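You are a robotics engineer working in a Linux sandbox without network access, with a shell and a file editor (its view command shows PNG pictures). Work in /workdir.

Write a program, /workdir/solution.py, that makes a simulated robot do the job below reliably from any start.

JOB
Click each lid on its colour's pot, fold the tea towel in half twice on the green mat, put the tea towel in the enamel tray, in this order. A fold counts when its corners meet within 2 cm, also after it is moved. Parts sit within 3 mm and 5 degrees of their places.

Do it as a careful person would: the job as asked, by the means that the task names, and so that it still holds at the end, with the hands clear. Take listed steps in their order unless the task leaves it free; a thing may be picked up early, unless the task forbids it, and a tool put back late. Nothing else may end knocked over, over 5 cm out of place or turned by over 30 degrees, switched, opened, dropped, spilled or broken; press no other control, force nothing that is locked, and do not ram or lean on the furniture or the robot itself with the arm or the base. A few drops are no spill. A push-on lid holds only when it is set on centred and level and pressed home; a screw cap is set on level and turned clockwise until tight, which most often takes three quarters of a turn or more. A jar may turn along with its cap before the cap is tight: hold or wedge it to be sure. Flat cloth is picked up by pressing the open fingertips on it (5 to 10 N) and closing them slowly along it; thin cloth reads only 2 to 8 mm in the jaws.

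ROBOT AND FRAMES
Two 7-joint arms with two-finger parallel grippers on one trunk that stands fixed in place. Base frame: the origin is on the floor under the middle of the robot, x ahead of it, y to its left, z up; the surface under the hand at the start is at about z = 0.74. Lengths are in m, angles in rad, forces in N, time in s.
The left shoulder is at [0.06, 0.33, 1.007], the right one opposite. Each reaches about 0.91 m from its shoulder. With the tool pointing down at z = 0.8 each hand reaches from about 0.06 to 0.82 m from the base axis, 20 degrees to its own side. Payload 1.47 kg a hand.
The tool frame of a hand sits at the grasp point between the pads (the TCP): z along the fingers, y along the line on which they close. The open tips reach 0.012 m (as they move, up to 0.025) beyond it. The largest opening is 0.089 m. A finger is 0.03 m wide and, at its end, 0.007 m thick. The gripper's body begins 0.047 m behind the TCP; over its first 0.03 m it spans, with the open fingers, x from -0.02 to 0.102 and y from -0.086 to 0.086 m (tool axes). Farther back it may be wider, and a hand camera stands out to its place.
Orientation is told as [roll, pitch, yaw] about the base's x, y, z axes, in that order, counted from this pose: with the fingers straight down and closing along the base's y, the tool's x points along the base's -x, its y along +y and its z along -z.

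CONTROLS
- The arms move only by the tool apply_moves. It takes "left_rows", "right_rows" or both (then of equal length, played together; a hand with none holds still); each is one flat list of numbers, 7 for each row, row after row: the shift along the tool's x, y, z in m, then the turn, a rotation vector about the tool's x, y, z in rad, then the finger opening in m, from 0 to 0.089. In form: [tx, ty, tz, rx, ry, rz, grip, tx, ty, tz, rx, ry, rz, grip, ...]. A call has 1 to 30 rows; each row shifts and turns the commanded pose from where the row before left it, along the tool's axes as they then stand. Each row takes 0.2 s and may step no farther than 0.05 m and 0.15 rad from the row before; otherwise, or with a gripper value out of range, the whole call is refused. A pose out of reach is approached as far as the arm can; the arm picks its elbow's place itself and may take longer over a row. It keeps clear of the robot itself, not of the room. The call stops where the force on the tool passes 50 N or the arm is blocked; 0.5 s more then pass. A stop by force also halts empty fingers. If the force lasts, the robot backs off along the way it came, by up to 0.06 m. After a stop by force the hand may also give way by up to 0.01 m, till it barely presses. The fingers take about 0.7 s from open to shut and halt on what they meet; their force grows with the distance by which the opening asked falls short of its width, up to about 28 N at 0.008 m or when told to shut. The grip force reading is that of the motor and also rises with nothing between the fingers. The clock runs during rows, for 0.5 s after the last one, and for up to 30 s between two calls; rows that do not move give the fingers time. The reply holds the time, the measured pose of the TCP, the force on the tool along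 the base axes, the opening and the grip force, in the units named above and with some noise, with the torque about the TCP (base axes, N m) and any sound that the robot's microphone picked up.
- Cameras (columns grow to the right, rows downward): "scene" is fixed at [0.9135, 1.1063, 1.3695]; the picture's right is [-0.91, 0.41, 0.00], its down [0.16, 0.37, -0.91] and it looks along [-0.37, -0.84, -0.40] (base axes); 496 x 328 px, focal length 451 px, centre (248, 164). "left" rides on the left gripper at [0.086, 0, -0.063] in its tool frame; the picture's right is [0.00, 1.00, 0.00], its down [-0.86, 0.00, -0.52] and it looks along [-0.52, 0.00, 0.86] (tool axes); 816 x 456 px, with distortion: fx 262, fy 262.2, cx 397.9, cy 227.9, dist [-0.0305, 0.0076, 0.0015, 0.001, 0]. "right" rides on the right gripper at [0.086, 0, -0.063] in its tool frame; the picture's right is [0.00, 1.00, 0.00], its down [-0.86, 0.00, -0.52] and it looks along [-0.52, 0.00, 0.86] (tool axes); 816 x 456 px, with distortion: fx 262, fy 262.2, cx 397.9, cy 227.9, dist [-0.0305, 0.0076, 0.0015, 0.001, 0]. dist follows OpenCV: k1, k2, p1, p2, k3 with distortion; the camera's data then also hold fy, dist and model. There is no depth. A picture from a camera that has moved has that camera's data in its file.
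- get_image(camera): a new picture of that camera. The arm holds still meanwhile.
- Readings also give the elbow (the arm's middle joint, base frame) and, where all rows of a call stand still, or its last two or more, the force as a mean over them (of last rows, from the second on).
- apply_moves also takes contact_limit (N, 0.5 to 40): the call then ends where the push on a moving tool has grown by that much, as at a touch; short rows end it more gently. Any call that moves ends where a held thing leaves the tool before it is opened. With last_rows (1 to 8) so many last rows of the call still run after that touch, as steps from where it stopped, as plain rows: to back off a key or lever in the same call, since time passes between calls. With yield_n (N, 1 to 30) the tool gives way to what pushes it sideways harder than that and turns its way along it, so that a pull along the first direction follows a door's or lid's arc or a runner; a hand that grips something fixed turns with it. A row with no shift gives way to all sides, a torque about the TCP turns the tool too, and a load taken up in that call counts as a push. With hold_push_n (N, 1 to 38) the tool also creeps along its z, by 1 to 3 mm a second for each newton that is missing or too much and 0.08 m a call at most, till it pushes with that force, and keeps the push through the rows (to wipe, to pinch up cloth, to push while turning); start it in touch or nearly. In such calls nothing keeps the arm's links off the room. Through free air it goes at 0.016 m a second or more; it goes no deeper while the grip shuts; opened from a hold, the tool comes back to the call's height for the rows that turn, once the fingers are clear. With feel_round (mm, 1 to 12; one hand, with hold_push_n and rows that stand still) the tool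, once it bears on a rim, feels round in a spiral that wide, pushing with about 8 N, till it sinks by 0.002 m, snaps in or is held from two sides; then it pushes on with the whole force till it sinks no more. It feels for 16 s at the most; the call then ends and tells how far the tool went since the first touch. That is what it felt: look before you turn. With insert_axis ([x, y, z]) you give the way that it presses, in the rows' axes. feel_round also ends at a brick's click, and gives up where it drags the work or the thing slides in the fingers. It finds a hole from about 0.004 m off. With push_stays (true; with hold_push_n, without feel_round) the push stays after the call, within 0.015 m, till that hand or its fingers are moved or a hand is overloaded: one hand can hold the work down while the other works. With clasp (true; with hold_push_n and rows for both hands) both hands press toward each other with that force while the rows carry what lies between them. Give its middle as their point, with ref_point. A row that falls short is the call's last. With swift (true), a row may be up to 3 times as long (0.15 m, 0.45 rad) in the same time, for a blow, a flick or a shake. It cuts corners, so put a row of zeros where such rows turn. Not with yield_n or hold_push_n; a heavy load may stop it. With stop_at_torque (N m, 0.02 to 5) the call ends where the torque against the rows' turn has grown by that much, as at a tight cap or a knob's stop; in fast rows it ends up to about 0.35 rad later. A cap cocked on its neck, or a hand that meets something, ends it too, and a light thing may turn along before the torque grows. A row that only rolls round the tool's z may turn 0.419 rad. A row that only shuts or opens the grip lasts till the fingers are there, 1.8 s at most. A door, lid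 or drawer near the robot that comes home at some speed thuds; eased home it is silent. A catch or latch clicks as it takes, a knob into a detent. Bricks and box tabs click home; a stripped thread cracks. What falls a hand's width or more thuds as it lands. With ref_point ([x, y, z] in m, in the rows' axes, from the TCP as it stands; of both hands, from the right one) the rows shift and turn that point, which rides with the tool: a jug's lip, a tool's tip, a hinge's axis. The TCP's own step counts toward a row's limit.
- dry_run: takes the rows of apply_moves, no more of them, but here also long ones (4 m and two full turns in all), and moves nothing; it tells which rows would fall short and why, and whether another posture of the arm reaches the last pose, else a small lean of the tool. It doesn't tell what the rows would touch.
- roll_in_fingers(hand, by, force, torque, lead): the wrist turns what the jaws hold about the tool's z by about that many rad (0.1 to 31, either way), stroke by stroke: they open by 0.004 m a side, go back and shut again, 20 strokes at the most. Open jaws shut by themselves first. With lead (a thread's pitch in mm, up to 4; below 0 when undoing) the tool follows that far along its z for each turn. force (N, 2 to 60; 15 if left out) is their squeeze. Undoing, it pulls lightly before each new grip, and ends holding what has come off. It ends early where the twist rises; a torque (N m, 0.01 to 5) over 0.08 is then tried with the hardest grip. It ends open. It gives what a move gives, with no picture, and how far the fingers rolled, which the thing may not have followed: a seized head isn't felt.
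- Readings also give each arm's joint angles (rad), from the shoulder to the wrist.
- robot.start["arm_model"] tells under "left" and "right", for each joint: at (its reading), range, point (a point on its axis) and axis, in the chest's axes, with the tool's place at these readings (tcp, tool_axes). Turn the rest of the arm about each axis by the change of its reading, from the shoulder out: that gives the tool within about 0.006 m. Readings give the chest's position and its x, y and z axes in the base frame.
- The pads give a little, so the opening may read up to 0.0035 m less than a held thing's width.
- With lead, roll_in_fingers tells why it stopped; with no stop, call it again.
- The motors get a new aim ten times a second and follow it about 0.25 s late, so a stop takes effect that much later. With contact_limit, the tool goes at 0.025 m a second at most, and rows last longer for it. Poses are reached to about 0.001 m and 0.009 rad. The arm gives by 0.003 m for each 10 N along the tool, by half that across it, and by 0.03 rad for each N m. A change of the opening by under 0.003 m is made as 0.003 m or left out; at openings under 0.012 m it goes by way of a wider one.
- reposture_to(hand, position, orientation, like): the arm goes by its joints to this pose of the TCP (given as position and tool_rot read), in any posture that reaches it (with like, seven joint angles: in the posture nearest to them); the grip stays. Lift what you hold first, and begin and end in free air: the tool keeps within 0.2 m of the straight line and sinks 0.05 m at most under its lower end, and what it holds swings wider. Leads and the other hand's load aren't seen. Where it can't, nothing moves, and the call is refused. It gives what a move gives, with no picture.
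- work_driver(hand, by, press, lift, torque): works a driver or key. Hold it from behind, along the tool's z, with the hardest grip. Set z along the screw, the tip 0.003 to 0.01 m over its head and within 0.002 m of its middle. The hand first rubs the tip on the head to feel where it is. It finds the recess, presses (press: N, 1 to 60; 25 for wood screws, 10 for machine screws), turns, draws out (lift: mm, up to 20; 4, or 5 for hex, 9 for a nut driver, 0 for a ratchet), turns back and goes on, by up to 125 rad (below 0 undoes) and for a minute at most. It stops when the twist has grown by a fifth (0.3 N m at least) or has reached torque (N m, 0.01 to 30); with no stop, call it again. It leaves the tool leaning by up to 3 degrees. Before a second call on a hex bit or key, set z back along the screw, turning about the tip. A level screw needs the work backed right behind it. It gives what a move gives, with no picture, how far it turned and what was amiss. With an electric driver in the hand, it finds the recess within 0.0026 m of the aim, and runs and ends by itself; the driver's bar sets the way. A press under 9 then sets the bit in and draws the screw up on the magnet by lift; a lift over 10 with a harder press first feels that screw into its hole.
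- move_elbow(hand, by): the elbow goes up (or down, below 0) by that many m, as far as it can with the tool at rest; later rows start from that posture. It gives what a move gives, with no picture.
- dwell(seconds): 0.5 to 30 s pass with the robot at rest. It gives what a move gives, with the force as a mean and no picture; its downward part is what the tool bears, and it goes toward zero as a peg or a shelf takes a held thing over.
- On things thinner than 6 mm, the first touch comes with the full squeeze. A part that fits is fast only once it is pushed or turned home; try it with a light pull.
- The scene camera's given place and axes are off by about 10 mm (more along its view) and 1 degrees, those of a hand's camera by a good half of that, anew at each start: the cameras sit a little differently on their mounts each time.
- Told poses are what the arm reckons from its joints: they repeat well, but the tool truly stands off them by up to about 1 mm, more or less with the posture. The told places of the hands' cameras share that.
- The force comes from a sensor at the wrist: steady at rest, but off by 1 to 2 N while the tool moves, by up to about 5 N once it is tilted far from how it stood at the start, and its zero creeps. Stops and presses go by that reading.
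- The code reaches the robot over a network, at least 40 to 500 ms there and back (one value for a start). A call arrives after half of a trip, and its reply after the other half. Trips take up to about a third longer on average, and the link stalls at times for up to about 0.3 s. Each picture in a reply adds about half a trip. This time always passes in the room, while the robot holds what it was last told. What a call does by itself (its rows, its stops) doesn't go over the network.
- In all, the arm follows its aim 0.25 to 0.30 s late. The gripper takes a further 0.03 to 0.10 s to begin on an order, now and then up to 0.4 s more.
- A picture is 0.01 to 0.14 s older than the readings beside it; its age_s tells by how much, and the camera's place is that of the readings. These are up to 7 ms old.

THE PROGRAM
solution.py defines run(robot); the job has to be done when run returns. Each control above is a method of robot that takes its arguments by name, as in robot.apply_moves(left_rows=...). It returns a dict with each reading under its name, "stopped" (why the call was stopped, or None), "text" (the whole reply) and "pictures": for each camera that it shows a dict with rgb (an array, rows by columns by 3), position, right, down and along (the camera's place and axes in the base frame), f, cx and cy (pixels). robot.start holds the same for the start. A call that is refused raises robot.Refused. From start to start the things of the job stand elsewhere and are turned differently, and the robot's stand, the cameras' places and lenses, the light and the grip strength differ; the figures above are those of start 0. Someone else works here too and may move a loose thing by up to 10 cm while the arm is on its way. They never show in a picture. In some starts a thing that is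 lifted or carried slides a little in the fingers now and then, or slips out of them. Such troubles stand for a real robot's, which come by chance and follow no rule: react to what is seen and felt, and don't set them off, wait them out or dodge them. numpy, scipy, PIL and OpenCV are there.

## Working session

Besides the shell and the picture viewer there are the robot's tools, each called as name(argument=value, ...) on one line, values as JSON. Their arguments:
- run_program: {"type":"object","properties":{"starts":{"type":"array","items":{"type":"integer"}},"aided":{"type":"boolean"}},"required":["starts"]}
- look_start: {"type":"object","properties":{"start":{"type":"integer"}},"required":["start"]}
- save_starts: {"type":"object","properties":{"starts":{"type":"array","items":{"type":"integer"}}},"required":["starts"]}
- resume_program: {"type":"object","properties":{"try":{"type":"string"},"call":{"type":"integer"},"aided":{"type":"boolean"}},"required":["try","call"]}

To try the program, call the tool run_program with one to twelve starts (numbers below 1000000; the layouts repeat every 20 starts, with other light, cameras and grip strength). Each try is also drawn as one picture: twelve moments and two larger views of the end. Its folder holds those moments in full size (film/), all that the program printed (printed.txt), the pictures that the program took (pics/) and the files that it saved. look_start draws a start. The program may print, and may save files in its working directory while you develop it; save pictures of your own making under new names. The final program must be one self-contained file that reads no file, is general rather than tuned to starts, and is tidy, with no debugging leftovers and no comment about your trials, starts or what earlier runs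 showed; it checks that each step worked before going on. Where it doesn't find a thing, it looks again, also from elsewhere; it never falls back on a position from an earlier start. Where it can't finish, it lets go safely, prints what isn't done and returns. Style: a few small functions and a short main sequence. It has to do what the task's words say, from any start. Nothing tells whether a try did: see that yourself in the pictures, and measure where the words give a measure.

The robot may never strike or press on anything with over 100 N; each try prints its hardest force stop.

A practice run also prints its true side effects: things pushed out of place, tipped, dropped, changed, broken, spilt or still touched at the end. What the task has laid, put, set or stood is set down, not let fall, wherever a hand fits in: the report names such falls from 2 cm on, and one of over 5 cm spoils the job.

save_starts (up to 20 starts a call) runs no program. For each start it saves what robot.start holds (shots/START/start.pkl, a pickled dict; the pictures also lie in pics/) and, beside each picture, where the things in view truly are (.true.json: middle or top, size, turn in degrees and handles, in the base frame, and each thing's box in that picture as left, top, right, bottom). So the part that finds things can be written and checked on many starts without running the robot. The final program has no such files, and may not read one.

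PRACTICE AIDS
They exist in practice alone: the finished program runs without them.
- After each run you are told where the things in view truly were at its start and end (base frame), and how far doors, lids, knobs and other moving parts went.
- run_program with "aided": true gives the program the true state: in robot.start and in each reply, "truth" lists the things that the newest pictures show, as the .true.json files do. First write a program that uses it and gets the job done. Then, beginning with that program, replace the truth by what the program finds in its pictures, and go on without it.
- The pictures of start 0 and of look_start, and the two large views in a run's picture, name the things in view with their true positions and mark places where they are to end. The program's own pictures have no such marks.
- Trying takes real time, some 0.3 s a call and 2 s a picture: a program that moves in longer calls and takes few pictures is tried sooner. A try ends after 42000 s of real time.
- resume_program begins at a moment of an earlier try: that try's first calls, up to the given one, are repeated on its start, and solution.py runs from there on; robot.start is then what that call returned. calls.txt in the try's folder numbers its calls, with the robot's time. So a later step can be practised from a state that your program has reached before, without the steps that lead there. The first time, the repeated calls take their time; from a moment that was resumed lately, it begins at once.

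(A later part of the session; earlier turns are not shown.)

```bash
cd /workdir; cat src/6_towel.py
```

```text
# ---------------------------------------------------------------- handling the towel

def near_line(rig):
    """The x on which the towel's near edge is laid."""
    return max(rig.mat[0] - MAT_HALF[0] + 0.02, 0.37)


def look_at_mat(rig):
    """Lifts both hands clear; gives the towel's outline and the view."""
    aims = {'left': at('left', rig.mat + [-0.1, 0.5], 1.02, PI),
            'right': camera_over([max(rig.mat[0] - 0.05, 0.46), rig.mat[1]], 0.5, -PI)}
    rig.go({hand: [rig.nudged(hand, z=max(0, 0.9 - rig.pose(hand)[2])), aims[hand]] for hand in HANDS},
           grip=OPEN, swift=True)
    view = rig.view('right')
    return towel_outline(view, rig.mat, MAT_HALF + 0.1, TABLE + 0.003, rig.mat), view


def squeeze(rig, hands, opening, force):
    """Presses the open fingertips on the cloth and closes them slowly."""
    gaps = [opening, *np.arange(opening, 0.0135, -0.005), 0, 0, 0, 0]
    rig.grip.update(dict.fromkeys(hands, 0))
    rows = [[0.0002 * (-1) ** k, 0, 0, 0, 0, 0, gap] for k, gap in enumerate(gaps)]
    rig.play(dict.fromkeys(hands, rows), hold_push_n=force)


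def widen(rig, outward, opening, force=6):
    """Presses the fingertips on the cloth and parts them: one stays, one strokes it {hand: outward}."""
    rows = {}
    for hand, way in outward.items():
        pose = rig.pose(hand)
        gaps = np.r_[[rig.grip[hand]] * 3, np.linspace(max(rig.grip[hand] + 0.005, 0.014), opening, 10), opening]
        path = np.c_[np.outer(gaps / 2, way), -0.0115 * (gaps / 0.085) ** 3] @ tool_axes(pose[3], pose[4:])
        path[1::2, 0] += 0.0002
        rows[hand] = np.c_[np.diff(path, axis=0), np.zeros((len(gaps) - 1, 3)), gaps[1:]]
    rig.grip.update(dict.fromkeys(outward, opening))
    rig.play(rows, hold_push_n=force)
    rig.go({hand: [rig.pose(hand) + [0, 0, 0.04, 0, 0, 0]] for hand in outward})


def come_down(rig, poses, opening):
    rig.go({hand: [at(hand, pose, pose[2] + 0.06, pose[3])] for hand, pose in poses.items()}, grip=opening, swift=True)
    rig.go({hand: [pose] for hand, pose in poses.items()}, step=0.03)


def pinch(rig, spots, opening=0.045, force=7):
    """Pinches up the cloth at {hand: (xy, yaw)}; tells whether every hand got some."""
    come_down(rig, {hand: touching(hand, xy, TABLE + 0.03, yaw) for hand, (xy, yaw) in spots.items()}, opening)
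    squeeze(rig, spots, opening, force)
    return rig.holds(*spots)


def smooth(rig, corners):
    """Pulls the creases out of corners {hand: (tip, inward, _)}, then strokes their tips flat."""
    outward = {hand: -inward for hand, (_, inward, _) in corners.items()}
    for inset, opening, tilt in ((0.028, 0.045, 0), (0.04, 0.014, 0.035)):
        poses = {}
        for hand, (tip, inward, _) in corners.items():
            yaw = yaw_closing_along(hand, heading(inward), tip)
            poses[hand] = touching(hand, tip + inset * inward, TABLE + 0.029, yaw, -0.035 * inward)
            poses[hand][4:] -= tilt * inward
        come_down(rig, poses, opening)
        widen(rig, outward, 0.085)


def pinch_tips(rig, found, turn):
    """Pinches {hand: tip}, a little deeper after a miss; the wrists keep room for a later turn."""
    for inset in (0.024, 0.033):
        pinch(rig, {hand: (pinch_point(tip, inset), yaw_closing_along(hand, heading(tip.inward), tip.place, turn))
                    for hand, tip in found.items() if not rig.holds(hand)})
        if rig.holds(*found):
            return True
    return False


def pinch_middle(rig, xy, yaw):
    """Pinches up both layers of the doubled towel; any other hold is spread out again."""
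    pinch(rig, {'right': (xy, yaw)}, 0.082, 10)
    rig.go({'right': [at('right', xy, TABLE + 0.07, yaw)]})
    if 0.0027 < rig.gap('right') < 0.0095:
        return True
    rig.go({'right': [touching('right', xy, TABLE + 0.031, yaw)]})
    widen(rig, {'right': np.zeros(2)}, 0.085)
    return False


def let_go(rig, hands, onward=(0, 0)):
    rig.fingers(hands, [0.015, 0.028])
    rig.go({hand: [rig.nudged(hand, *onward, 0.03)] for hand in hands}, step=0.015)


def put_down(rig):
    """Lowers whatever cloth is still held on to the mat and opens the hands."""
    for hand in HANDS:
        pose = rig.pose(hand)
        if rig.holds(hand) and pose[2] > TABLE + 0.06:
            spot = [near_line(rig) + 0.1, rig.mat[1] + 0.12 * SIDE[hand]]
            rig.go({hand: [at(hand, spot, pose[2], pose[3]), at(hand, spot, TABLE + 0.045, pose[3])]})
    shut = [hand for hand in HANDS if rig.grip[hand] == 0]
    if shut:
        let_go(rig, shut)


def drag_out(rig, tip):
    """Lifts the towel by one tip, so that it falls open, and trails it along the mat."""
    turn = (PI / 2 - heading(tip.inward) + PI / 2) % PI - PI / 2
    if pinch_tips(rig, {'right': tip}, turn):
        x, y, yaw = near_line(rig) + 0.1, rig.mat[1], rig.pose('right')[3]
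        lift = [rig.nudged('right', z=0.02), at('right', (tip.place + rig.mat) / 2, 1.05, yaw),
                at('right', (x + 0.04, y + 0.23), 1.31, yaw + turn)]
        path = ((x + 0.04, y + 0.23), 1.27), ((x, y - 0.24), 0.8), ((x, y - 0.27), 0.775)
        if rig.go({'right': lift}):
            rig.go({'right': [at('right', spot, z, yaw + turn) for spot, z in path]})
    put_down(rig)


def lay_out(rig, depth, slack, way):
    """Lifts what both hands hold, draws it taut and lays it on the mat, moving along x that way (1 or -1)."""
    left, right = rig.pose('left'), rig.pose('right')
    span, turn = norm(left[:2] - right[:2]) - 0.012, PI / 2 - heading(left - right)
    yaw = {'left': left[3] + turn, 'right': right[3] + turn}

    def poses(*path):
        return {hand: [at(hand, (x, rig.mat[1] + 0.02 + SIDE[hand] * span / 2), z, yaw[hand]) for x, z in path]
                for hand in HANDS}

    near, closer = near_line(rig), 0.006 * unit(left - right)[:2]
    ways = poses((near + 0.05, TABLE + depth + 0.09))
    for hand in HANDS:
        ways[hand][:0] = [rig.nudged(hand, *(-SIDE[hand] * closer), height) for height in (0.015, 0.08)]
    if not rig.go(ways) or not rig.holds(*HANDS):
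        return False
    rig.go({'right': [rig.nudged('right', y=-0.09)]}, step=0.005, contact_limit=2)
    span = rig.pose('left')[1] - rig.pose('right')[1] - slack
    if span > 0.43 and depth > SHORT / 2:
        depth -= 0.04
    farthest = 0.06 + np.sqrt(0.85 ** 2 - (rig.mat[1] - 0.11) ** 2)
    start, end = (near - 0.11, near + depth) if way > 0 else (min(near + depth + 0.135, farthest), near + 0.025)
    top = TABLE + depth + 0.035
    path = (start, top + 0.04), (start + 0.01 * way, top), (end - 0.04 * way, TABLE + 0.055), (end, TABLE + 0.034)
    if not rig.holds(*HANDS) or not rig.go(poses(*path)) or not rig.holds(*HANDS):
        return False
    if way > 0:
        let_go(rig, HANDS, (0.025, 0))
    else:
        widen(rig, {hand: across(towards(yaw[hand])) * np.sign(np.sin(yaw[hand])) for hand in HANDS}, 0.055)
    rig.free_edge = -way
    return True


def trail(rig, hand, path):
    """Moves what the hand holds through [(xy, height, yaw), ...]; tells whether it is still held."""
    return rig.go({hand: [at(hand, xy, TABLE + height, yaw) for xy, height, yaw in path]}) and rig.holds(hand)


def free_edge(rig, sheet):
    return sheet.near if rig.free_edge < 0 else sheet.far


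def lies_flat(rig, outline):
    sheet = as_sheet(outline)
    return (abs(sheet.length - LONG) < 0.015 and sheet.along[1] > 0.9 and sheet.widths.min() > SHORT - 0.035
            and fit_line(free_edge(rig, sheet))[2] < 0.005)


def smoothed(rig, outline):
    """Smooths the corners of the spread towel; gives its outline once they all lie square, else None."""
    due = sheet_corners(outline)
    for _ in range(3):
        for edge in (-1, 1):
            corners = {hand: due[hand, edge] for hand in HANDS if (hand, edge) in due}
            if corners:
                smooth(rig, corners)
        outline, _ = look_at_mat(rig)
        if not len(outline) or not lies_flat(rig, outline):
            return None
        due = {key: corner for key, corner in sheet_corners(outline).items() if corner[2] > 0.009}
        if not due:
            return outline
    return None


def spread(rig, tangled):
    """Spreads the towel on the mat and gives its outline; a tangled one is first shaken out."""
    pair, turn_over = None, False
    for _ in range(12):
        outline, view = look_at_mat(rig)
        if not len(outline):
            continue
        if lies_flat(rig, outline) and not turn_over:
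            outline, turn_over = smoothed(rig, outline), True
            if outline is not None:
                return outline
            continue
        found = tips(outline, view)
        pair = None if tangled or pair and area(outline) < 0.05 else best_pair(outline, found)
        if pair:
            neat = area(outline) > 0.095 and lies_beyond(outline, pair) and not turn_over
            if pinch_tips(rig, pair, PI / 2 - heading(pair['left'].place - pair['right'].place)):
                lay_out(rig, SHORT - 0.03, 0.01, -1 if neat else 1)
            put_down(rig)
        else:
            drag_out(rig, max(found, key=lambda tip: tip.clean + 2 * norm(tip.place - outline.mean(0))
                              - 20 * max(norm(from_shoulder('right', pinch_point(tip))) - 0.71, 0)))
        tangled = turn_over = False
    raise Unfinished('the towel could not be spread out')


def fold_first(rig, outline):
    """Lifts the towel by the ends of its long middle line and lays it down doubled."""
    sheet = as_sheet(outline)
    middle = free_edge(rig, sheet) + rig.free_edge * across(sheet.along) * SHORT / 2
    turn = PI / 2 - heading(sheet.along)
    spots = {}
    for hand, end in zip(HANDS, (middle[-3:], middle[:3])):
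        outward = SIDE[hand] * sheet.along
        xy = exit_point(outline, end.mean(0), outward) - 0.022 * outward
        spots[hand] = xy, yaw_closing_along(hand, heading(across(outward)), xy, turn)
    done = pinch(rig, spots) and lay_out(rig, SHORT / 2 - 0.01, 0.005, 1)
    put_down(rig)
    return done


def middle_line(outline):
    """Both ends (right, left) of the line that runs along the middle of a folded towel."""
    sheet = as_sheet(outline)
    middle, along, _ = fit_line((sheet.near + sheet.far) / 2)
    return exit_point(outline, middle, -along), exit_point(outline, middle, along)


def fold_second(rig, outline, tray):
    """Lifts the doubled towel by its middle and lays it down doubled again, heading for the tray."""
    right, left = middle_line(outline)
    middle, turn = (right + left) / 2, PI / 2 - heading(left - right)
    yaw = yaw_closing_along('right', heading(left - right), middle, turn)
    if not pinch_middle(rig, middle, yaw):
        return None
    end = np.array([min(tray[0] - 0.01, 0.72), np.clip(0.04, rig.mat[1] + 0.2, rig.mat[1] + 0.28)])
    landing = (0.39, 0.25), (0.37, 0.232), (0.24, 0.185), (0.03, 0.055), (0, 0.034)
    path = [(middle, 0.1, yaw), (middle, 0.26, yaw)] + [(end - [0, back], height, yaw + turn) for back, height in landing]
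    if not trail(rig, 'right', path):
        put_down(rig)
        return None
    let_go(rig, ['right'])
    return end


def carry(rig, fold, tray):
    """Takes the folded towel by its fold and draws it into the tray."""
    come_down(rig, {'left': touching('left', fold, TABLE + 0.033, PI)}, 0.05)
    rig.fingers(['left'], [0.04, 0.03, 0.02, 0.013, 0, 0])
    if not rig.holds('left') and not pinch(rig, {'left': (fold - [0, 0.003], PI)}, 0.055, 10):
        return False
    steps = (-0.16, 0.1), (0.04, 0.1), (0.085, 0.065), (0.11, 0.047)
    if not trail(rig, 'left', [(fold + [0, 0.01], 0.06, PI)] + [(tray + [0, y], height, PI) for y, height in steps]):
        return False
    let_go(rig, ['left'])
    return True
```

```bash
cd /workdir; cat dev/x_base.py; echo ------; cat dev/x1.py; echo ------; cat dev/xmk.sh dev/mk.sh dev/last.sh; echo -----; cat dev/wrap.py; echo ----; cat dev/m_towel.py dev/m_lids.py; echo ---; cat dev/p0.py dev/fake.py
```

```text
import re as _re, os as _os
def boot(robot, rundir):
    L = open('/workdir/runs/%s/log.txt' % rundir).read(); x = np.array(_re.findall(r'\nmat \[([^\]]*)\]', L)[-1].split(), float)
    rig = Rig(robot); rig.mount = {'left': x[:6], 'right': x[6:12]}; rig.mat = x[12:14]
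    m = _re.findall(r"\ncast .*?\[(.*?)\].*?\[(.*?)\]", L)
    rig.cast = dict(zip(HANDS, [np.array(c.split(','), float) for c in m[-1]])) if m else {'left': np.array([0.04, -0.02]), 'right': np.array([0.0, 0.0])}
    for h in HANDS: rig.grip[h] = 0 if rig.gap(h) < 0.013 else rig.gap(h)
    return rig
def corners(rig, tag, hand='right'):
    T = [x for x in rig.last.get('truth') or [] if x['name'] == 'tea towel']
    if T:
        C = np.array(T[0]['own_corners']); p = rig.pose(hand)
        log('C', tag, np.round(1e3 * (C - [p[0], p[1], 0.74])).astype(int).tolist(), 'max', int(1e3 * max(norm(a - b) for a in C for b in C)))
def variant(n):
    for k in range(n):
        try: _os.mkdir('/workdir/dev/lock/%d' % k); return k
        except FileExistsError: pass
    return n - 1
def wait(rig, hand, n=5):
    rig.play({hand: [[0] * 6 + [rig.grip[hand]]] * n})
def true_corners(rig):
    return np.array([x for x in rig.last['truth'] if x['name'] == 'tea towel'][0]['own_corners'])
def narrow(rig, hand, start, end, force, bias=np.zeros(2), n=8):
    pose = rig.pose(hand)
    gaps = np.r_[[start] * 3, np.linspace(start, end, n + 1)[1:], end]
    path = np.c_[np.outer(gaps / 2, bias), -0.0115 * (gaps / 0.085) ** 3] @ tool_axes(pose[3], pose[4:])
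    path[1::2, 0] += 0.0002
    rig.grip[hand] = end
    rig.play({hand: np.c_[np.diff(path, axis=0), np.zeros((len(gaps) - 1, 3)), gaps[1:]]}, hold_push_n=force)
def square_up(rig, hand, tip, inward, depth, ends, floor=TABLE, force=4):
    yaw = yaw_closing_along(hand, heading(across(inward)), tip)
    come_down(rig, {hand: touching(hand, tip + (depth - 0.015) * inward, floor + 0.018, yaw)}, 0.085)
    gap = 0.085
    for end in ends:
        narrow(rig, hand, gap, end, force, n=max(2, int((gap - end) / 0.005))); gap = end; corners(rig, 'narrowed %.3f' % end, hand)
    rig.go({hand: [rig.pose(hand) + [0, 0, 0.002, 0, 0, 0], rig.pose(hand) + [0, 0, 0.05, 0, 0, 0]]}, grip=gap + 0.008)
    corners(rig, 'squared', hand)
def slide(rig, hand, xy, yaw, shift, floor=TABLE, force=4, opening=0.06):
    come_down(rig, {hand: touching(hand, xy, floor + 0.03, yaw)}, opening)
    pose = rig.pose(hand); n = int(norm(shift) / 0.003) + 1
    step = np.r_[shift / n, 0] @ tool_axes(pose[3], pose[4:])
    rig.play({hand: [[0.0002 * (-1) ** k, 0, 0, 0, 0, 0, opening] for k in range(4)] + [[*step, 0, 0, 0, opening]] * n}, hold_push_n=force)
    corners(rig, 'slid', hand)
    rig.go({hand: [rig.pose(hand) + [0, 0, 0.05, 0, 0, 0]]}); corners(rig, 'lifted', hand)
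def fence(rig, hand, edge, inward, ends, floor=TABLE, force=5):
    """edge: point on the protruding end; the outer finger lands on it, the inner one stays."""
    yaw = yaw_closing_along(hand, heading(inward), edge)
    come_down(rig, {hand: touching(hand, edge + (0.0425 + 0.004) * inward, floor + 0.021, yaw)}, 0.085)
    gap = 0.085
    for end in ends:
        narrow(rig, hand, gap, end, force, bias=-inward, n=max(2, int((gap - end) / 0.005))); gap = end; corners(rig, 'fence %.3f' % end, hand)
    rig.go({hand: [rig.pose(hand) + [0, 0, 0.05, 0, 0, 0]]}, step=0.02)
    corners(rig, 'fenced', hand)
def park(rig, hand):
    rig.go({hand: [at(hand, (0.35, 0.47 * SIDE[hand]), 1.05, SIDE[hand] * PI)]}, swift=True)
def sweep(rig, hand, outward, gaps, force):
    """Pressed finger move; the finger on the outward side moves, the other stays."""
    pose, gaps = rig.pose(hand), np.asarray(gaps, float)
    real = np.maximum(gaps, 0.005)
    path = np.c_[np.outer(real / 2, outward), -0.0115 * (real / 0.085) ** 3] @ tool_axes(pose[3], pose[4:])
    path[1::2, 0] += 0.0002
    rig.grip[hand] = gaps[-1]
    rig.play({hand: np.c_[np.diff(path, axis=0), np.zeros((len(gaps) - 1, 3)), gaps[1:]]}, hold_push_n=force)
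def grab_end(rig, hand, edge, outward, floor, depth=0.06, force=7):
    opening = depth + 0.008
    yaw = yaw_closing_along(hand, heading(outward), edge)
    come_down(rig, {hand: touching(hand, edge + (opening / 2 - depth) * outward, floor + 0.029, yaw)}, opening)
    sweep(rig, hand, outward, [opening] * 4 + list(np.linspace(opening, 0.014, 11)[1:]) + [0] * 4, force)
    return yaw
def drop_end(rig, hand, outward, opening=0.075, force=6):
    sweep(rig, hand, outward, [0] * 4 + list(np.linspace(0.014, opening, 10)) + [opening], force)
    corners(rig, 'stroked', hand)
    rig.go({hand: [rig.pose(hand) + [0, 0, 0.04, 0, 0, 0]]})
def pair(centre, way, span, z, leans):
    """way: heading of the strip; left takes the near side"""
    side = across(towards(way)); out = {}
    for hand, lean in zip(HANDS, leans):
        s = SIDE[hand] * side
        out[hand] = at(hand, centre + s * (span / 2 - 0.015), z + 0.015 * np.sin(lean), way - PI / 2 - (PI if hand == 'right' else 0), -s * lean)
    return out
def both(rig, *poses, **kw):
    return rig.go({h: [p[h] for p in poses] for h in HANDS}, **kw)
def close_pressed(rig, hands, start, end, force, settle=3):
    n = max(2, int(round((start - end) / 0.005)))
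    gaps = np.r_[[start] * settle, np.linspace(start, end, n + 1)[1:], end]
    rig.grip.update(dict.fromkeys(hands, end))
    rig.play(dict.fromkeys(hands, [[0.0002 * (-1) ** k, 0, 0, 0, 0, 0, g] for k, g in enumerate(gaps)]), hold_push_n=force)
def lengths(rig, tag, d):
    C = true_corners(rig)[[0, 3, 2, 1]]; T = [x for x in rig.last['truth'] if x['name'] == 'tea towel'][0]
    log('L', tag, 'along', np.round(-1e3 * (C[:, :2] - C[0, :2]) @ d).tolist(), 'side', np.round(1e3 * (C[:, :2] - C[0, :2]) @ across(d)).tolist(), 'z', np.round(1e3 * (C[:, 2] - 0.74)).tolist(),
        'max', int(1e3 * max(norm(a - b) for a in C for b in C)), 'top', T['top_z'], 'c0', C[0, :2])
def jog(rig, hand, stop, d, travel, floor=TABLE, tilt=0.08, force=5, hold=0.015):
    opening = travel + hold
    pose = touching(hand, stop + d * opening / 2, floor + 0.032, yaw_closing_along(hand, heading(d), stop))
    pose[4:] += tilt * d; pose[:2] -= 0.024 * tilt * d
    come_down(rig, {hand: pose}, opening)
    sweep(rig, hand, d, [opening] * 5 + list(np.linspace(opening, hold, int(travel / 0.004) + 2)[1:]) + [hold] * 2, force); lengths(rig, 'jogged', d); rig.view(hand)
    rig.go({hand: [rig.pose(hand) + [0, 0, 0.05, 0, 0, 0]]}); lengths(rig, 'lifted', d)
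def push_end(rig, hand, start, d, travels, floor, force=4):
    yaw = yaw_closing_along(hand, heading(d), start)
    come_down(rig, {hand: touching(hand, start - 0.007 * d, floor + 0.028, yaw)}, 0.0)
    pose = rig.pose(hand); axes = tool_axes(pose[3], pose[4:])
    for k, travel in enumerate(travels):
        n = int(travel / 0.003) + 1; step = np.r_[d * travel / n, 0] @ axes
        rig.play({hand: [[0.0002 * (-1) ** j, 0, 0, 0, 0, 0, 0] for j in range(4 if k == 0 else 0)] + [[*step, 0, 0, 0, 0]] * n}, hold_push_n=force)
        lengths(rig, 'pushed', d); rig.view(hand)
    rig.go({hand: [rig.nudged(hand, *(-0.004 * d), 0.003), rig.nudged(hand, *(-0.004 * d), 0.05)]}); lengths(rig, 'off', d)
def tips_at(point, yaw, lean):
    return np.r_[point - 0.024 * tool_axes(yaw, lean)[:, 2], yaw, lean]
def hung(rig, tag, d, hand='left'):
    C = true_corners(rig)[[0, 3, 2, 1]]; p = rig.pose(hand)
    log('H', tag, 'below', np.round(1e3 * (p[2] - C[:, 2])).tolist(), 'ahead', np.round(1e3 * (C[:, :2] - p[:2]) @ d).tolist(), 'side', np.round(1e3 * (C[:, :2] - p[:2]) @ across(d)).tolist(), 'max', int(1e3 * max(norm(a - b) for a in C for b in C)))
    return p[2] - C[:, 2]
def hold_at(hand, origin, d, floor, yaw, lean=np.zeros(2)):
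    return lambda s, h: at(hand, origin + s * d, floor + h, yaw, lean)
def knock(rig, hand, P, d, h1, back, tag, verbose=False, look=True):
    rig.go({hand: [P(-0.085, h1 + 0.035)]}, step=0.04)
    rig.go({hand: [P(-0.075, h1 + 0.02), P(0.0, h1 - 0.012), P(0.03, h1)]}, step=0.02); hung(rig, tag + ' trail', d, hand)
    if verbose: rig.view(hand)
    rig.go({hand: [P(0.03 - back, h1)]}, step=0.012); hung(rig, tag + ' back', d, hand)
    rig.go({hand: [P(0.03 - back, h1 - 0.022)]}, step=0.012); lengths(rig, tag + ' touch', d)
    rig.go({hand: [P(0.03 - back + 0.03, 0.155), P(0.03 - back + 0.09, 0.1)]}, step=0.025); lengths(rig, tag + ' mid', d); hung(rig, tag + ' mid', d, hand)
    if look: rig.view(hand)
    C = true_corners(rig); return max(norm(a - b) for a in C for b in C)
def spread_now(rig):
    C = true_corners(rig); return max(norm(a - b) for a in C for b in C)
def knock2(rig, P, d, h1, back, tag):
    both(rig, P(-0.07, h1 + 0.03), step=0.04)
    both(rig, P(-0.065, h1 + 0.016), P(0.0, h1 - 0.012), P(0.03, h1), step=0.02); hung(rig, tag + ' trail', d); lengths(rig, tag + ' trail', d)
    both(rig, P(0.03 - back, h1), step=0.012); hung(rig, tag + ' back', d)
    both(rig, P(0.03 - back, h1 - 0.022), step=0.012); lengths(rig, tag + ' touch', d)
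    both(rig, P(0.03 - back + 0.025, 0.155), P(0.03 - back + 0.08, 0.1), step=0.025); lengths(rig, tag + ' mid', d); hung(rig, tag + ' mid', d)
    rig.view('left'); return spread_now(rig)
def along_now(rig, origin, d):
    return (true_corners(rig)[[0, 3, 2, 1], :2] - origin) @ d
def land(rig, P, origin, d, tag, start=-0.07, rounds=1):
    def go(*way, step): rig.go({'left': [P(*w) for w in way]}, step=step)
    go((start, 0.255), step=0.045); wait(rig, 'left', 1); Ls = hung(rig, tag + ' hang', d); lengths(rig, tag + ' hang', d)
    if Ls.max() > 0.25: return False
    k = Ls[:2].min() - 0.218
    go((start + 0.005, 0.236 + k), (start + 0.1, 0.19 + k), (0.16, 0.11 + k), step=0.025); lengths(rig, tag + ' flat', d); hung(rig, tag + ' flat', d); rig.view('left')
    s = 0.16; A = along_now(rig, origin, d); b = A[0]; s -= A[3] - b - 0.005
    for _ in range(rounds):
        go((b + 0.07, 0.165 + k), (b + 0.005, 0.205 + k), step=0.025); lengths(rig, tag + ' up', d)
        go((b - 0.025, 0.207 + k), step=0.015); lengths(rig, tag + ' back', d); hung(rig, tag + ' back', d)
        go((b - 0.005, 0.183 + k), (b + 0.045, 0.145 + k), (s, 0.11 + k), step=0.02); lengths(rig, tag + ' mid', d); hung(rig, tag + ' mid', d); rig.view('left')
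    go((s + 0.018, 0.07 + k), (s + 0.028, 0.042), step=0.02); lengths(rig, tag + ' down', d); hung(rig, tag + ' down', d); rig.view('left')
    return True
def state(rig, tag, d, hand='left'):
    C = true_corners(rig)[[0, 3, 2, 1]]; p = rig.pose(hand); r = lambda v: np.round(1e3 * v).astype(int).tolist()
    log('L', tag, 'back', r((p[:2] - C[:, :2]) @ d), 'side', r((C[:, :2] - p[:2]) @ across(d)), 'below', r(p[2] - C[:, 2]), 'max', int(1e3 * max(norm(a - b) for a in C for b in C)), 'gap', rig.gap(hand), rig.last[hand + '_gripper_force'])
    return p[2] - C[:, 2]
def land2(rig, P, origin, d, tag, how, hand='left', look=True):
    def go(*way, step): rig.go({hand: [P(*w) for w in way]}, step=step)
    go((-0.06, 0.262), step=0.045); wait(rig, hand, 1); Ls = state(rig, tag + ' hang', d, hand)
    if Ls.max() > 0.258: return None
    L = Ls[0]; k = L - 0.229; reach = 0.118 + (Ls[3] - 0.195 - k)
    if how == 'flat':
        go((-0.055, L + 0.015), (0.03, L - 0.03), (0.15, 0.12 + k), step=0.025); state(rig, tag + ' flat', d, hand)
        if look: rig.view(hand)
        A = along_now(rig, origin, d); b = A[0]; s = 0.15 - (A[3] - A[:2].mean() - 0.004)
        go((b + 0.07, 0.176 + k), (b + 0.005, 0.218 + k), step=0.025); state(rig, tag + ' up', d, hand)
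        go((b + 0.012, 0.19 + k), (b + 0.045, 0.156 + k), (s, 0.12 + k), step=0.02)
    else:
        go((-0.055, L + 0.015), (0.0, L - 0.022), step=0.02); state(rig, tag + ' trail', d, hand)
        A = along_now(rig, origin, d); b = A[:2].mean(); s = b + reach + 0.004
        go((b + 0.02, L - 0.02), (b + 0.025, 0.19 + k), step=0.012); state(rig, tag + ' touch', d, hand)
        go((b + 0.05, 0.156 + k), (s, 0.12 + k), step=0.02)
    state(rig, tag + ' MID', d, hand)
    if look: rig.view(hand)
    return s, k
def land3(rig, P, origin, d, tag, how):
    def go(*way, step): both(rig, *[P(*w) for w in way], step=step)
    go((-0.05, 0.245), step=0.045); Ls = state(rig, tag + ' hang', d)
    if Ls.max() > 0.25: return None
    L = Ls[0] - 0.003; k = L - 0.229; reach = 0.118 + (Ls[3] - 0.003 - 0.195 - k)
    if how == 'flat':
        go((-0.045, L + 0.012), (0.03, L - 0.03), (0.15, 0.12 + k), step=0.025); state(rig, tag + ' flat', d); rig.view('left')
        A = along_now(rig, origin, d); b = A[:2].mean(); s = 0.15 - (A[3] - b - 0.004)
        go((b + 0.07, 0.176 + k), (b + 0.008, 0.216 + k), step=0.025); state(rig, tag + ' up', d)
        go((b + 0.014, 0.19 + k), (b + 0.045, 0.156 + k), (s, 0.12 + k), step=0.02)
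    else:
        go((-0.045, L + 0.012), (0.0, L - 0.022), step=0.02); state(rig, tag + ' trail', d)
        A = along_now(rig, origin, d); b = A[:2].mean(); s = b + reach + 0.004
        go((b + 0.01, L - 0.014), (b + 0.016, 0.19 + k), step=0.012); state(rig, tag + ' touch', d)
        go((b + 0.05, 0.156 + k), (s, 0.12 + k), step=0.02)
    state(rig, tag + ' MID', d); rig.view('left')
    return s, k
def rel(rig, tag, d, hand='left'):
    C = true_corners(rig)[[0, 3, 2, 1]]; r = lambda v: np.round(1e3 * v).astype(int).tolist(); m = C.mean(0)
    log('L', tag, 'along', r((m - C)[:, :2] @ d), 'side', r((C - m)[:, :2] @ across(d)), 'z', r(C[:, 2] - 0.74), 'max', int(1e3 * max(norm(a - b) for a in C for b in C)), 'at', r(m[:2]), 'gap', rig.gap(hand), rig.last[hand + '_gripper_force'])
def carry_p(rig, K, Y=np.array([0, 1.0]), Z=np.zeros(2)):
    def go(*way, step): rig.go({'left': [at('left', (x, y), TABLE + h, PI, Z) for x, y, h in way]}, step=step)
    go((K[0], K[1], 0.06), (K[0], K[1] + 0.04, 0.13), step=0.03); rel(rig, 'lift', Y); rig.view('left')
    go((K[0], K[1] + 0.1, 0.2), (0.48, K[1] + 0.2, 0.25), (0.5, 0.36, 0.25), step=0.045); rel(rig, 'hang', Y); rig.view('left')
    F = 0.013
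    go((0.5, 0.36, F + 0.19), (0.5, 0.34, F + 0.16), (0.5, 0.27, F + 0.1), (0.5, 0.215, F + 0.068), step=0.025); rel(rig, 'trail', Y); rig.view('left')
    go((0.5, 0.22, F + 0.052), (0.5, 0.245, F + 0.034), (0.5, 0.228, F + 0.033), step=0.012); rel(rig, 'down', Y); rig.view('left')
    sweep(rig, 'left', -Y, [0] * 3 + list(np.linspace(0.016, 0.072, 11)) + [0.072], 5); rel(rig, 'widened', Y); rig.view('left')
    rig.go({'left': [rig.pose('left') + [0, 0, 0.04, 0, 0, 0]]}); rel(rig, 'OFF', Y)
    rig.go({'left': [camera_over((0.47, 0.22), 0.25, PI)]}, grip=OPEN, swift=True); rig.view('left')
------
def run(robot):
    rig = boot(robot, '017_start17'); Y, Z = np.array([0, 1.0]), np.zeros(2); up = np.array([0, 0, 1.0, 0, 0, 0])
    park(rig, 'right'); K = np.array([0.4625, -0.022]); O = 0.064; F = 0.013
    def go(*way, step): rig.go({'left': [at('left', (x, y), TABLE + h, PI, Z) for x, y, h in way]}, step=step)
    rig.go({'left': [at('left', K, 0.84, PI, Z)]}, swift=True, grip=O); rel(rig, 'start', Y); rig.view('left')
    rig.go({'left': [at('left', K, 0.773, PI, Z)]}, step=0.03)
    close_pressed(rig, ['left'], O, 0.022, 8); rel(rig, 'pinched', Y); rig.view('left')
    rig.go({'left': [rig.pose('left') + 0.003 * up]}); rig.fingers(['left'], [0.014, 0]); rel(rig, 'shut', Y); rig.view('left')
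    go((K[0], K[1] + 0.01, 0.06), (K[0] + 0.01, K[1] + 0.06, 0.1), step=0.025); rel(rig, 'lift', Y); state(rig, 'lift', Y); rig.view('left')
    go((0.5, 0.17, 0.1), (0.5, 0.305, F + 0.07), step=0.03); rel(rig, 'in', Y); state(rig, 'in', Y); rig.view('left')
    go((0.5, 0.305, F + 0.058), (0.5, 0.28, F + 0.036), (0.5, 0.3, F + 0.034), step=0.012); rel(rig, 'down', Y); state(rig, 'down', Y); rig.view('left')
    gaps = [0] * 3 + [0.016, 0.022, 0.03]
    for end in (0.04, 0.048, 0.056, 0.064, None):
        sweep(rig, 'left', -Y, gaps, 3.5); rel(rig, 'widened %.3f' % gaps[-1], Y)
        if end: gaps = [gaps[-1], (gaps[-1] + end) / 2, end, end]
    rig.view('left')
    rig.go({'left': [rig.pose('left') + 0.04 * up]}); rel(rig, 'OFF', Y)
    rig.go({'left': [camera_over((0.47, 0.22), 0.25, PI)]}, grip=OPEN, swift=True); rig.view('left')
------
#!/bin/bash
cd /workdir; cat dev/x_base.py $1 > /tmp/x_main.py; dev/mk.sh /tmp/x_main.py "$2"
#!/bin/bash
# usage: mk.sh main.py "traced names"
cd /workdir; { cat src/[0-6]_*.py; cat $1; echo "TRACE = '$2'.split()"; cat dev/wrap.py; } > solution.py; python3 -m pyflakes solution.py 2>/dev/null; python3 -c "import ast;ast.parse(open('/workdir/solution.py').read())"
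#!/bin/bash
cd /workdir; date; d=${1:-$(ls -d runs/*|tail -1)}; echo $d; grep -E "^(L|H|C|Trace|.*Error|.*reach|.*left the)" $d/log.txt | sed 's/np.float64//g; s/\.0\([],]\)/\1/g' | cut -c1-160
-----


# ======== development wrapper
import pickle as _pickle, time as _time
_LOG = open('log.txt', 'w'); LIDLOG = [False]
def log(*a): print(*a, file=_LOG, flush=True)
def _short(v):
    if isinstance(v, np.ndarray): return str(v.round(4).tolist()) if v.size < 13 else '<%s>' % (v.shape,)
    if isinstance(v, (float, np.floating)): return '%.4f' % v
    if isinstance(v, dict): return '{' + ', '.join('%s: %s' % (k, _short(x)) for k, x in v.items()) + '}'
    if isinstance(v, (list, tuple)): return '(' + ', '.join(map(_short, v[:8])) + ')'
    if isinstance(v, (Rig, View)): return type(v).__name__
    return str(v)
def _towel(r):
    T = [x for x in r.get('truth') or [] if x['name'] == 'tea towel']
    if not T: return ''
    C = np.array(T[0]['own_corners'])
    return 'D%s Z%s' % ([int(1e3 * norm(C[i] - C[j])) for i, j in ((0, 3), (1, 2), (0, 1), (2, 3), (0, 2), (1, 3))], [int(round(1e3 * (z - 0.74))) for z in C[:, 2]])
class _Proxy:
    def __init__(s, robot): s._r = robot; s.start = robot.start; s.Refused = robot.Refused; s.n = 0; s.k = 0; s.rig = None
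    def __getattr__(s, name):
        f = getattr(s._r, name)
        def call(**kw):
            t = _time.time(); r = f(**kw); s.k += 1
            if name == 'get_image':
                s.n += 1; _pickle.dump(r, open('shot%03d_%s.pkl' % (s.n, kw['camera']), 'wb'))
                T = [x for x in r.get('truth') or [] if x['name'] == 'tea towel']; extra = ''
                if T:
                    C = np.array(T[0]['own_corners'])
                    extra = '%s open %.2f d %s' % (C.tolist(), T[0]['lies_open'], [int(1e3 * norm(C[i] - C[j])) for i, j in ((0, 3), (1, 2), (0, 1), (2, 3), (0, 2), (1, 3))])
                if LIDLOG[0]: extra = ' '.join('%s t%d' % (x['centre'], x['tilt']) for x in sorted(r.get('truth') or [], key=lambda x: x.get('centre', [0, 0])[1]) if x['name'] in ('pot lid', 'finger paint set'))
                log('  #%d shot%03d_%s' % (s.k, s.n, kw['camera']), extra)
            else:
                hs = [h for h in HANDS if h + '_rows' in kw or kw.get('hand') == h]
                log('  #%d t=%.1f real %.0f' % (s.k, r['time_s'], _time.time() - t), *['%s %s %s F%s gap %.4f %s' % (h[0], r[h + '_position'], np.round(r[h + '_tool_rot'], 2).tolist(), r[h + '_wrist_force'], r[h + '_finger_gap'], r[h + '_gripper_force']) for h in hs],
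                    {k: v for k, v in kw.items() if 'rows' not in k and k != 'swift'} or '', r['stopped'] or '', *[l for l in r['text'].split('\n') if 'heard' in l or 'short' in l or 'felt' in l or 'feel' in l], '' if LIDLOG[0] else _towel(r))
            return r
        return call
def _trace(name):
    f = globals()[name]
    def g(*a, **kw):
        log('>', name, ', '.join(_short(x) for x in a if not isinstance(x, (Rig, View))))
        r = f(*a, **kw)
        log('<', name, _short(r))
        if name == 'true_up': log('mount', a[0].mount['left'].round(4))
        if name == 'calibrate': log('cast', a[0].cast); log('mat', np.r_[a[0].mount['left'], a[0].mount['right'], a[0].mat].round(4))
        return r
    globals()[name] = g
for _n in TRACE: _trace(_n)
_run = run
def run(robot):
    try: _run(_Proxy(robot))
    except Unfinished as e: log('UNFINISHED', e)
    except Exception:
        import traceback; log(traceback.format_exc()); raise
----
def survey(rig):
    V = [(h, View(rig.robot.start['pictures'][h], np.zeros(6))) for h in HANDS]
    rig.go({'left': [at('left', (0.4, 0.33), 1.1, PI, np.array([0.2, 0]))], 'right': [at('right', (0.45, -0.22), 1.15, -PI, np.array([0.35, 0]))]}, swift=True)
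    V += [(h, rig.view(h)) for h in HANDS]
    calibrate(rig, V)
    rack = rig.mat + [-0.18, 0.49]
    for l, r in ((at('left', rack + [0, -0.1], 0.95, PI / 2), camera_over(rig.mat + [-0.1, -0.05], 0.47, -PI / 2)),
                 (at('left', rack + [0, 0.08], 0.95, 1.5 * PI), camera_over(rig.mat + [-0.1, -0.1], 0.4, -1.5 * PI)),
                 (camera_over(rig.mat + [-0.03, 0.28], 0.45, PI), camera_over(rig.mat + [-0.05, -0.12], 0.45, -PI))):
        rig.go({'left': [l], 'right': [r]}, swift=True)
        V += [(h, rig.view(h)) for h in HANDS]
    calibrate(rig, V)
def run(robot):
    rig = Rig(robot)
    survey(rig)
    tangled = False
    for _ in range(1):
        outline = spread(rig, tangled); tangled = True; s = as_sheet(outline); log('FLAT', round(s.length, 4), s.widths.round(3).tolist())
        if not fold_first(rig, outline): continue
        outline, view = look_at_mat(rig); s = as_sheet(outline)
        log('STRIP', round(s.length, 4), s.widths.round(3).tolist())
        if s.widths.max() > 0.21 or abs(s.length - LONG) > 0.04: continue
        if not fold_second(rig, outline): continue
        outline, view = look_at_mat(rig); s = as_sheet(outline)
        log('PACKET', round(s.length, 4), s.widths.round(3).tolist())
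        if s.widths.max() > 0.22 or abs(s.length - LONG / 2) > 0.04: continue
        tray = rig.mat + [0.05, 0.49]
        carry(rig, outline, tray)
        rig.go({'left': [rig.nudged('left', z=0.1), camera_over(tray - [0.03, 0], 0.3, PI)]}, grip=OPEN, swift=True); rig.view('left')
        return
def run(robot):
    rig = Rig(robot); LIDLOG[0] = True
    survey(rig)
    click_lids(rig)
    pots, lids = look_for_set(rig, [])
    log('TRAY', find_tray(look_down(rig, rig.mat + [0.05, 0.49], 0.36)))
---
exec(open('/workdir/dev/l0.py').read())
import re
from v import sheet
def rig_of(rundir):
    L = open('/workdir/runs/%s/log.txt' % rundir).read(); x = np.array(re.findall(r'\nmat \[([^\]]*)\]', L)[-1].split(), float)
    m = re.findall(r"\ncast .*?\[(.*?)\].*?\[(.*?)\]", L)
    cast = dict(zip(HANDS, [np.array(c.split(','), float) for c in m[-1]])) if m else {'left': np.array([0.04, -0.02]), 'right': np.array([0.0, 0.0])}
    return {'left': x[:6], 'right': x[6:12]}, cast, x[12:14]
def shot(d, n, base=None):
    f = glob.glob('/workdir/runs/%s/shot%03d_*.pkl' % (d, n))[0]; h = f.split('_')[-1][:-4]
    r = pickle.load(open(f, 'rb')); mount, cast, mat = rig_of(base or d)
    T = [x for x in r.get('truth') or [] if x['name'] == 'tea towel']
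    return View(r['pictures'][h], mount[h], cast[h]), (np.array(T[0]['own_corners']) if T else None)
def plan(view, centre, half, z, cell=0.0005, marks=()):
    cells = grid(np.array(centre) - half, np.array(centre) + half, cell)
    im = view.read(view.rgb, cells, z)[::-1, ::-1, ::-1].clip(0, 255).astype(np.uint8).copy()
    for p, col in marks:
        i = (np.array(centre) + half - p[:2]) / cell
        cv2.circle(im, (int(round(i[1])), int(round(i[0]))), 2, col, -1)
    return im
COL = [(0, 0, 255), (255, 0, 0), (255, 255, 0), (255, 0, 255)]   # c0 red, c1 blue, c2 cyan, c3 magenta
"""A kinematic stand-in for the robot, to catch slips in the code before a real run."""
import sys, pickle, glob, numpy as np, os
from scipy.spatial.transform import Rotation as Rot
class Refused(Exception): pass
class Fake:
    Refused = Refused
    def __init__(s, shot):
        s.start = pickle.load(open('/workdir/shots/17/start.pkl', 'rb')); s.shot = pickle.load(open(shot, 'rb')); s.start['truth'] = s.shot['truth']
        s.state = dict(s.start); s.t = 0
    def get_image(s, camera):
        return dict(s.shot, pictures={camera: list(s.shot['pictures'].values())[0]})
    def dry_run(s, **kw): return dict(text='every row is in reach')
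    def dwell(s, seconds): return s.apply_moves()
    def apply_moves(s, **kw):
        F = np.diag([-1.0, 1, -1]); st = dict(s.state)
        n = {len(kw[k]) for k in kw if k.endswith('_rows') and k != 'last_rows'}; assert len(n) <= 1
        for h in ('left', 'right'):
            rows = np.reshape(kw.get(h + '_rows', []), (-1, 7)); assert len(rows) <= 30
            p = np.array(st[h + '_position']); R = Rot.from_euler('xyz', st[h + '_tool_rot']).as_matrix() @ F; q = list(st[h + '_joint angles'])
            for r in rows:
                k = 3 if kw.get('swift') else 1
                assert np.linalg.norm(r[:3]) <= 0.05 * k and np.linalg.norm(r[3:6]) <= 0.15 * k and 0 <= r[6] <= 0.089, r
                side = 1 if h == 'left' else -1; a = np.arctan2(p[1] - 0.33 * side, p[0] - 0.06)
                p = p + R @ r[:3]; R = R @ Rot.from_rotvec(r[3:6]).as_matrix(); q[6] += side * (-r[5] - np.arctan2(p[1] - 0.33 * side, p[0] - 0.06) + a)
                st[h + '_finger_gap'] = max(r[6], float(os.environ.get("GAP", 0.004)))
            if abs(q[6]) > 3.05: print('WRIST', h, q[6])
            s.t += 0.2 * len(rows)
            st[h + '_position'] = p.round(4).tolist(); st[h + '_tool_rot'] = Rot.from_matrix(R @ F).as_euler('xyz').tolist(); st[h + '_joint angles'] = q; st[h + '_mean force'] = [0, 0, 0]
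        st.update(stopped=None, text='', time_s=s.t); s.state = st
        return st
os.makedirs('/tmp/fake', exist_ok=True); os.chdir('/tmp/fake')
import runpy
runpy.run_path('/workdir/solution.py')['run'](Fake(sys.argv[1] if len(sys.argv) > 1 else '/workdir/runs/053_start17/shot001_right.pkl'))
print('fake run ended')
```

```bash
cd /workdir; ls runs | tail -40; for r in 064 065; do cat runs/${r}_start17/solution.py | sed -n '/^def run/,/^# ---- dev/p' | head -90; done
```

```text
032_start17
033_start17
034_start17
035_start17
036_start17
037_start17
038_start17
039_start17
040_start17
041_start17
042_start17
043_start17
044_start17
045_start17
046_start17
047_start17
048_start17
049_start17
050_start17
051_start17
052_start17
053_start17
054_start17
055_start17
056_start17
057_start17
058_start17
059_start104
059_start109
059_start111
059_start112
059_start114
059_start117
060_start17
061_start17
062_start17
063_start17
064_start17
065_start17
066_start17
def run(robot):
    rig = boot(robot, '017_start17')
    W, way = np.array([0.4548, -0.2125]), 1.605; d = towards(way)
    L, S, O = (0.25, 0.25), 0.128, 0.076
    both(rig, pair(W, way - 0.4, 0.3, 0.92, L), pair(W, way, S, 0.82, L), swift=True, grip=O); state(rig, 'strip', d)
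    both(rig, pair(W, way, S, 0.767, L), step=0.03)
    close_pressed(rig, HANDS, O, 0.02, 8); state(rig, 'pinched', d)
    both(rig, pair(W, way, S, 0.771, L)); rig.fingers(HANDS, [0.014, 0.006]); state(rig, 'shut', d)
    origin, d = np.array([0.46, -0.17]), np.array([0, 1.0])
    P = lambda s, h: pair(origin + s * d, PI / 2, S, TABLE + h, L)
    both(rig, pair(W, way, S, 0.83, L), P(-0.045, 0.2))
    for n, how in enumerate(('direct', 'flat')):
        r = land3(rig, P, origin, d, '%d %s' % (n, how), how)
        if not r: return
        if n < 1: both(rig, P(0.03, 0.22), step=0.045)
    s, k = r
    both(rig, P(s + 0.018, 0.07 + k), P(s + 0.028, 0.04), step=0.02); state(rig, 'down', d)
    rig.fingers(HANDS, [0.028]); both(rig, P(s + 0.028, 0.085), step=0.015); state(rig, 'released', d)
    both(rig, pair(origin + s * d, PI / 2, 0.35, 0.9, L), swift=True); rig.view('left'); rig.view('right')
TRACE = ''.split()


# ======== development wrapper
import pickle as _pickle, time as _time
_LOG = open('log.txt', 'w'); LIDLOG = [False]
def log(*a): print(*a, file=_LOG, flush=True)
def _short(v):
    if isinstance(v, np.ndarray): return str(v.round(4).tolist()) if v.size < 13 else '<%s>' % (v.shape,)
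    if isinstance(v, (float, np.floating)): return '%.4f' % v
    if isinstance(v, dict): return '{' + ', '.join('%s: %s' % (k, _short(x)) for k, x in v.items()) + '}'
    if isinstance(v, (list, tuple)): return '(' + ', '.join(map(_short, v[:8])) + ')'
    if isinstance(v, (Rig, View)): return type(v).__name__
    return str(v)
def _towel(r):
    T = [x for x in r.get('truth') or [] if x['name'] == 'tea towel']
    if not T: return ''
    C = np.array(T[0]['own_corners'])
    return 'D%s Z%s' % ([int(1e3 * norm(C[i] - C[j])) for i, j in ((0, 3), (1, 2), (0, 1), (2, 3), (0, 2), (1, 3))], [int(round(1e3 * (z - 0.74))) for z in C[:, 2]])
class _Proxy:
    def __init__(s, robot): s._r = robot; s.start = robot.start; s.Refused = robot.Refused; s.n = 0; s.k = 0; s.rig = None
    def __getattr__(s, name):
        f = getattr(s._r, name)
        def call(**kw):
            t = _time.time(); r = f(**kw); s.k += 1
            if name == 'get_image':
                s.n += 1; _pickle.dump(r, open('shot%03d_%s.pkl' % (s.n, kw['camera']), 'wb'))
                T = [x for x in r.get('truth') or [] if x['name'] == 'tea towel']; extra = ''
                if T:
                    C = np.array(T[0]['own_corners'])
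                    extra = '%s open %.2f d %s' % (C.tolist(), T[0]['lies_open'], [int(1e3 * norm(C[i] - C[j])) for i, j in ((0, 3), (1, 2), (0, 1), (2, 3), (0, 2), (1, 3))])
                if LIDLOG[0]: extra = ' '.join('%s t%d' % (x['centre'], x['tilt']) for x in sorted(r.get('truth') or [], key=lambda x: x.get('centre', [0, 0])[1]) if x['name'] in ('pot lid', 'finger paint set'))
                log('  #%d shot%03d_%s' % (s.k, s.n, kw['camera']), extra)
            else:
                hs = [h for h in HANDS if h + '_rows' in kw or kw.get('hand') == h]
                log('  #%d t=%.1f real %.0f' % (s.k, r['time_s'], _time.time() - t), *['%s %s %s F%s gap %.4f %s' % (h[0], r[h + '_position'], np.round(r[h + '_tool_rot'], 2).tolist(), r[h + '_wrist_force'], r[h + '_finger_gap'], r[h + '_gripper_force']) for h in hs],
                    {k: v for k, v in kw.items() if 'rows' not in k and k != 'swift'} or '', r['stopped'] or '', *[l for l in r['text'].split('\n') if 'heard' in l or 'short' in l or 'felt' in l or 'feel' in l], '' if LIDLOG[0] else _towel(r))
            return r
        return call
def _trace(name):
    f = globals()[name]
    def g(*a, **kw):
        log('>', name, ', '.join(_short(x) for x in a if not isinstance(x, (Rig, View))))
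        r = f(*a, **kw)
        log('<', name, _short(r))
        if name == 'true_up': log('mount', a[0].mount['left'].round(4))
        if name == 'calibrate': log('cast', a[0].cast); log('mat', np.r_[a[0].mount['left'], a[0].mount['right'], a[0].mat].round(4))
        return r
    globals()[name] = g
for _n in TRACE: _trace(_n)
_run = run
def run(robot):
    try: _run(_Proxy(robot))
    except Unfinished as e: log('UNFINISHED', e)
    except Exception:
        import traceback; log(traceback.format_exc()); raise
def run(robot):
    rig = boot(robot, '017_start17'); Y, Z = np.array([0, 1.0]), np.zeros(2); up = np.array([0, 0, 1.0, 0, 0, 0])
    park(rig, 'right'); K = np.array([0.463, -0.107]); O = 0.076
    rig.go({'left': [at('left', K, 0.84, PI, Z)]}, swift=True, grip=O); rel(rig, 'start', Y); rig.view('left')
    rig.go({'left': [at('left', K, 0.771, PI, Z)]}, step=0.03)
    close_pressed(rig, ['left'], O, 0.022, 8); rel(rig, 'pinched', Y); rig.view('left')
    rig.go({'left': [rig.pose('left') + 0.003 * up]}); rig.fingers(['left'], [0.014, 0]); rel(rig, 'shut', Y); rig.view('left')
    carry_p(rig, K)
TRACE = ''.split()


# ======== development wrapper
import pickle as _pickle, time as _time
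_LOG = open('log.txt', 'w'); LIDLOG = [False]
def log(*a): print(*a, file=_LOG, flush=True)
def _short(v):
    if isinstance(v, np.ndarray): return str(v.round(4).tolist()) if v.size < 13 else '<%s>' % (v.shape,)
    if isinstance(v, (float, np.floating)): return '%.4f' % v
    if isinstance(v, dict): return '{' + ', '.join('%s: %s' % (k, _short(x)) for k, x in v.items()) + '}'
    if isinstance(v, (list, tuple)): return '(' + ', '.join(map(_short, v[:8])) + ')'
    if isinstance(v, (Rig, View)): return type(v).__name__
    return str(v)
def _towel(r):
    T = [x for x in r.get('truth') or [] if x['name'] == 'tea towel']
    if not T: return ''
    C = np.array(T[0]['own_corners'])
    return 'D%s Z%s' % ([int(1e3 * norm(C[i] - C[j])) for i, j in ((0, 3), (1, 2), (0, 1), (2, 3), (0, 2), (1, 3))], [int(round(1e3 * (z - 0.74))) for z in C[:, 2]])
class _Proxy:
    def __init__(s, robot): s._r = robot; s.start = robot.start; s.Refused = robot.Refused; s.n = 0; s.k = 0; s.rig = None
    def __getattr__(s, name):
        f = getattr(s._r, name)
        def call(**kw):
            t = _time.time(); r = f(**kw); s.k += 1
            if name == 'get_image':
                s.n += 1; _pickle.dump(r, open('shot%03d_%s.pkl' % (s.n, kw['camera']), 'wb'))
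                T = [x for x in r.get('truth') or [] if x['name'] == 'tea towel']; extra = ''
                if T:
                    C = np.array(T[0]['own_corners'])
                    extra = '%s open %.2f d %s' % (C.tolist(), T[0]['lies_open'], [int(1e3 * norm(C[i] - C[j])) for i, j in ((0, 3), (1, 2), (0, 1), (2, 3), (0, 2), (1, 3))])
                if LIDLOG[0]: extra = ' '.join('%s t%d' % (x['centre'], x['tilt']) for x in sorted(r.get('truth') or [], key=lambda x: x.get('centre', [0, 0])[1]) if x['name'] in ('pot lid', 'finger paint set'))
                log('  #%d shot%03d_%s' % (s.k, s.n, kw['camera']), extra)
            else:
                hs = [h for h in HANDS if h + '_rows' in kw or kw.get('hand') == h]
                log('  #%d t=%.1f real %.0f' % (s.k, r['time_s'], _time.time() - t), *['%s %s %s F%s gap %.4f %s' % (h[0], r[h + '_position'], np.round(r[h + '_tool_rot'], 2).tolist(), r[h + '_wrist_force'], r[h + '_finger_gap'], r[h + '_gripper_force']) for h in hs],
                    {k: v for k, v in kw.items() if 'rows' not in k and k != 'swift'} or '', r['stopped'] or '', *[l for l in r['text'].split('\n') if 'heard' in l or 'short' in l or 'felt' in l or 'feel' in l], '' if LIDLOG[0] else _towel(r))
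            return r
        return call
def _trace(name):
    f = globals()[name]
    def g(*a, **kw):
        log('>', name, ', '.join(_short(x) for x in a if not isinstance(x, (Rig, View))))
        r = f(*a, **kw)
        log('<', name, _short(r))
        if name == 'true_up': log('mount', a[0].mount['left'].round(4))
        if name == 'calibrate': log('cast', a[0].cast); log('mat', np.r_[a[0].mount['left'], a[0].mount['right'], a[0].mat].round(4))
        return r
    globals()[name] = g
for _n in TRACE: _trace(_n)
_run = run
def run(robot):
    try: _run(_Proxy(robot))
    except Unfinished as e: log('UNFINISHED', e)
    except Exception:
        import traceback; log(traceback.format_exc()); raise
```

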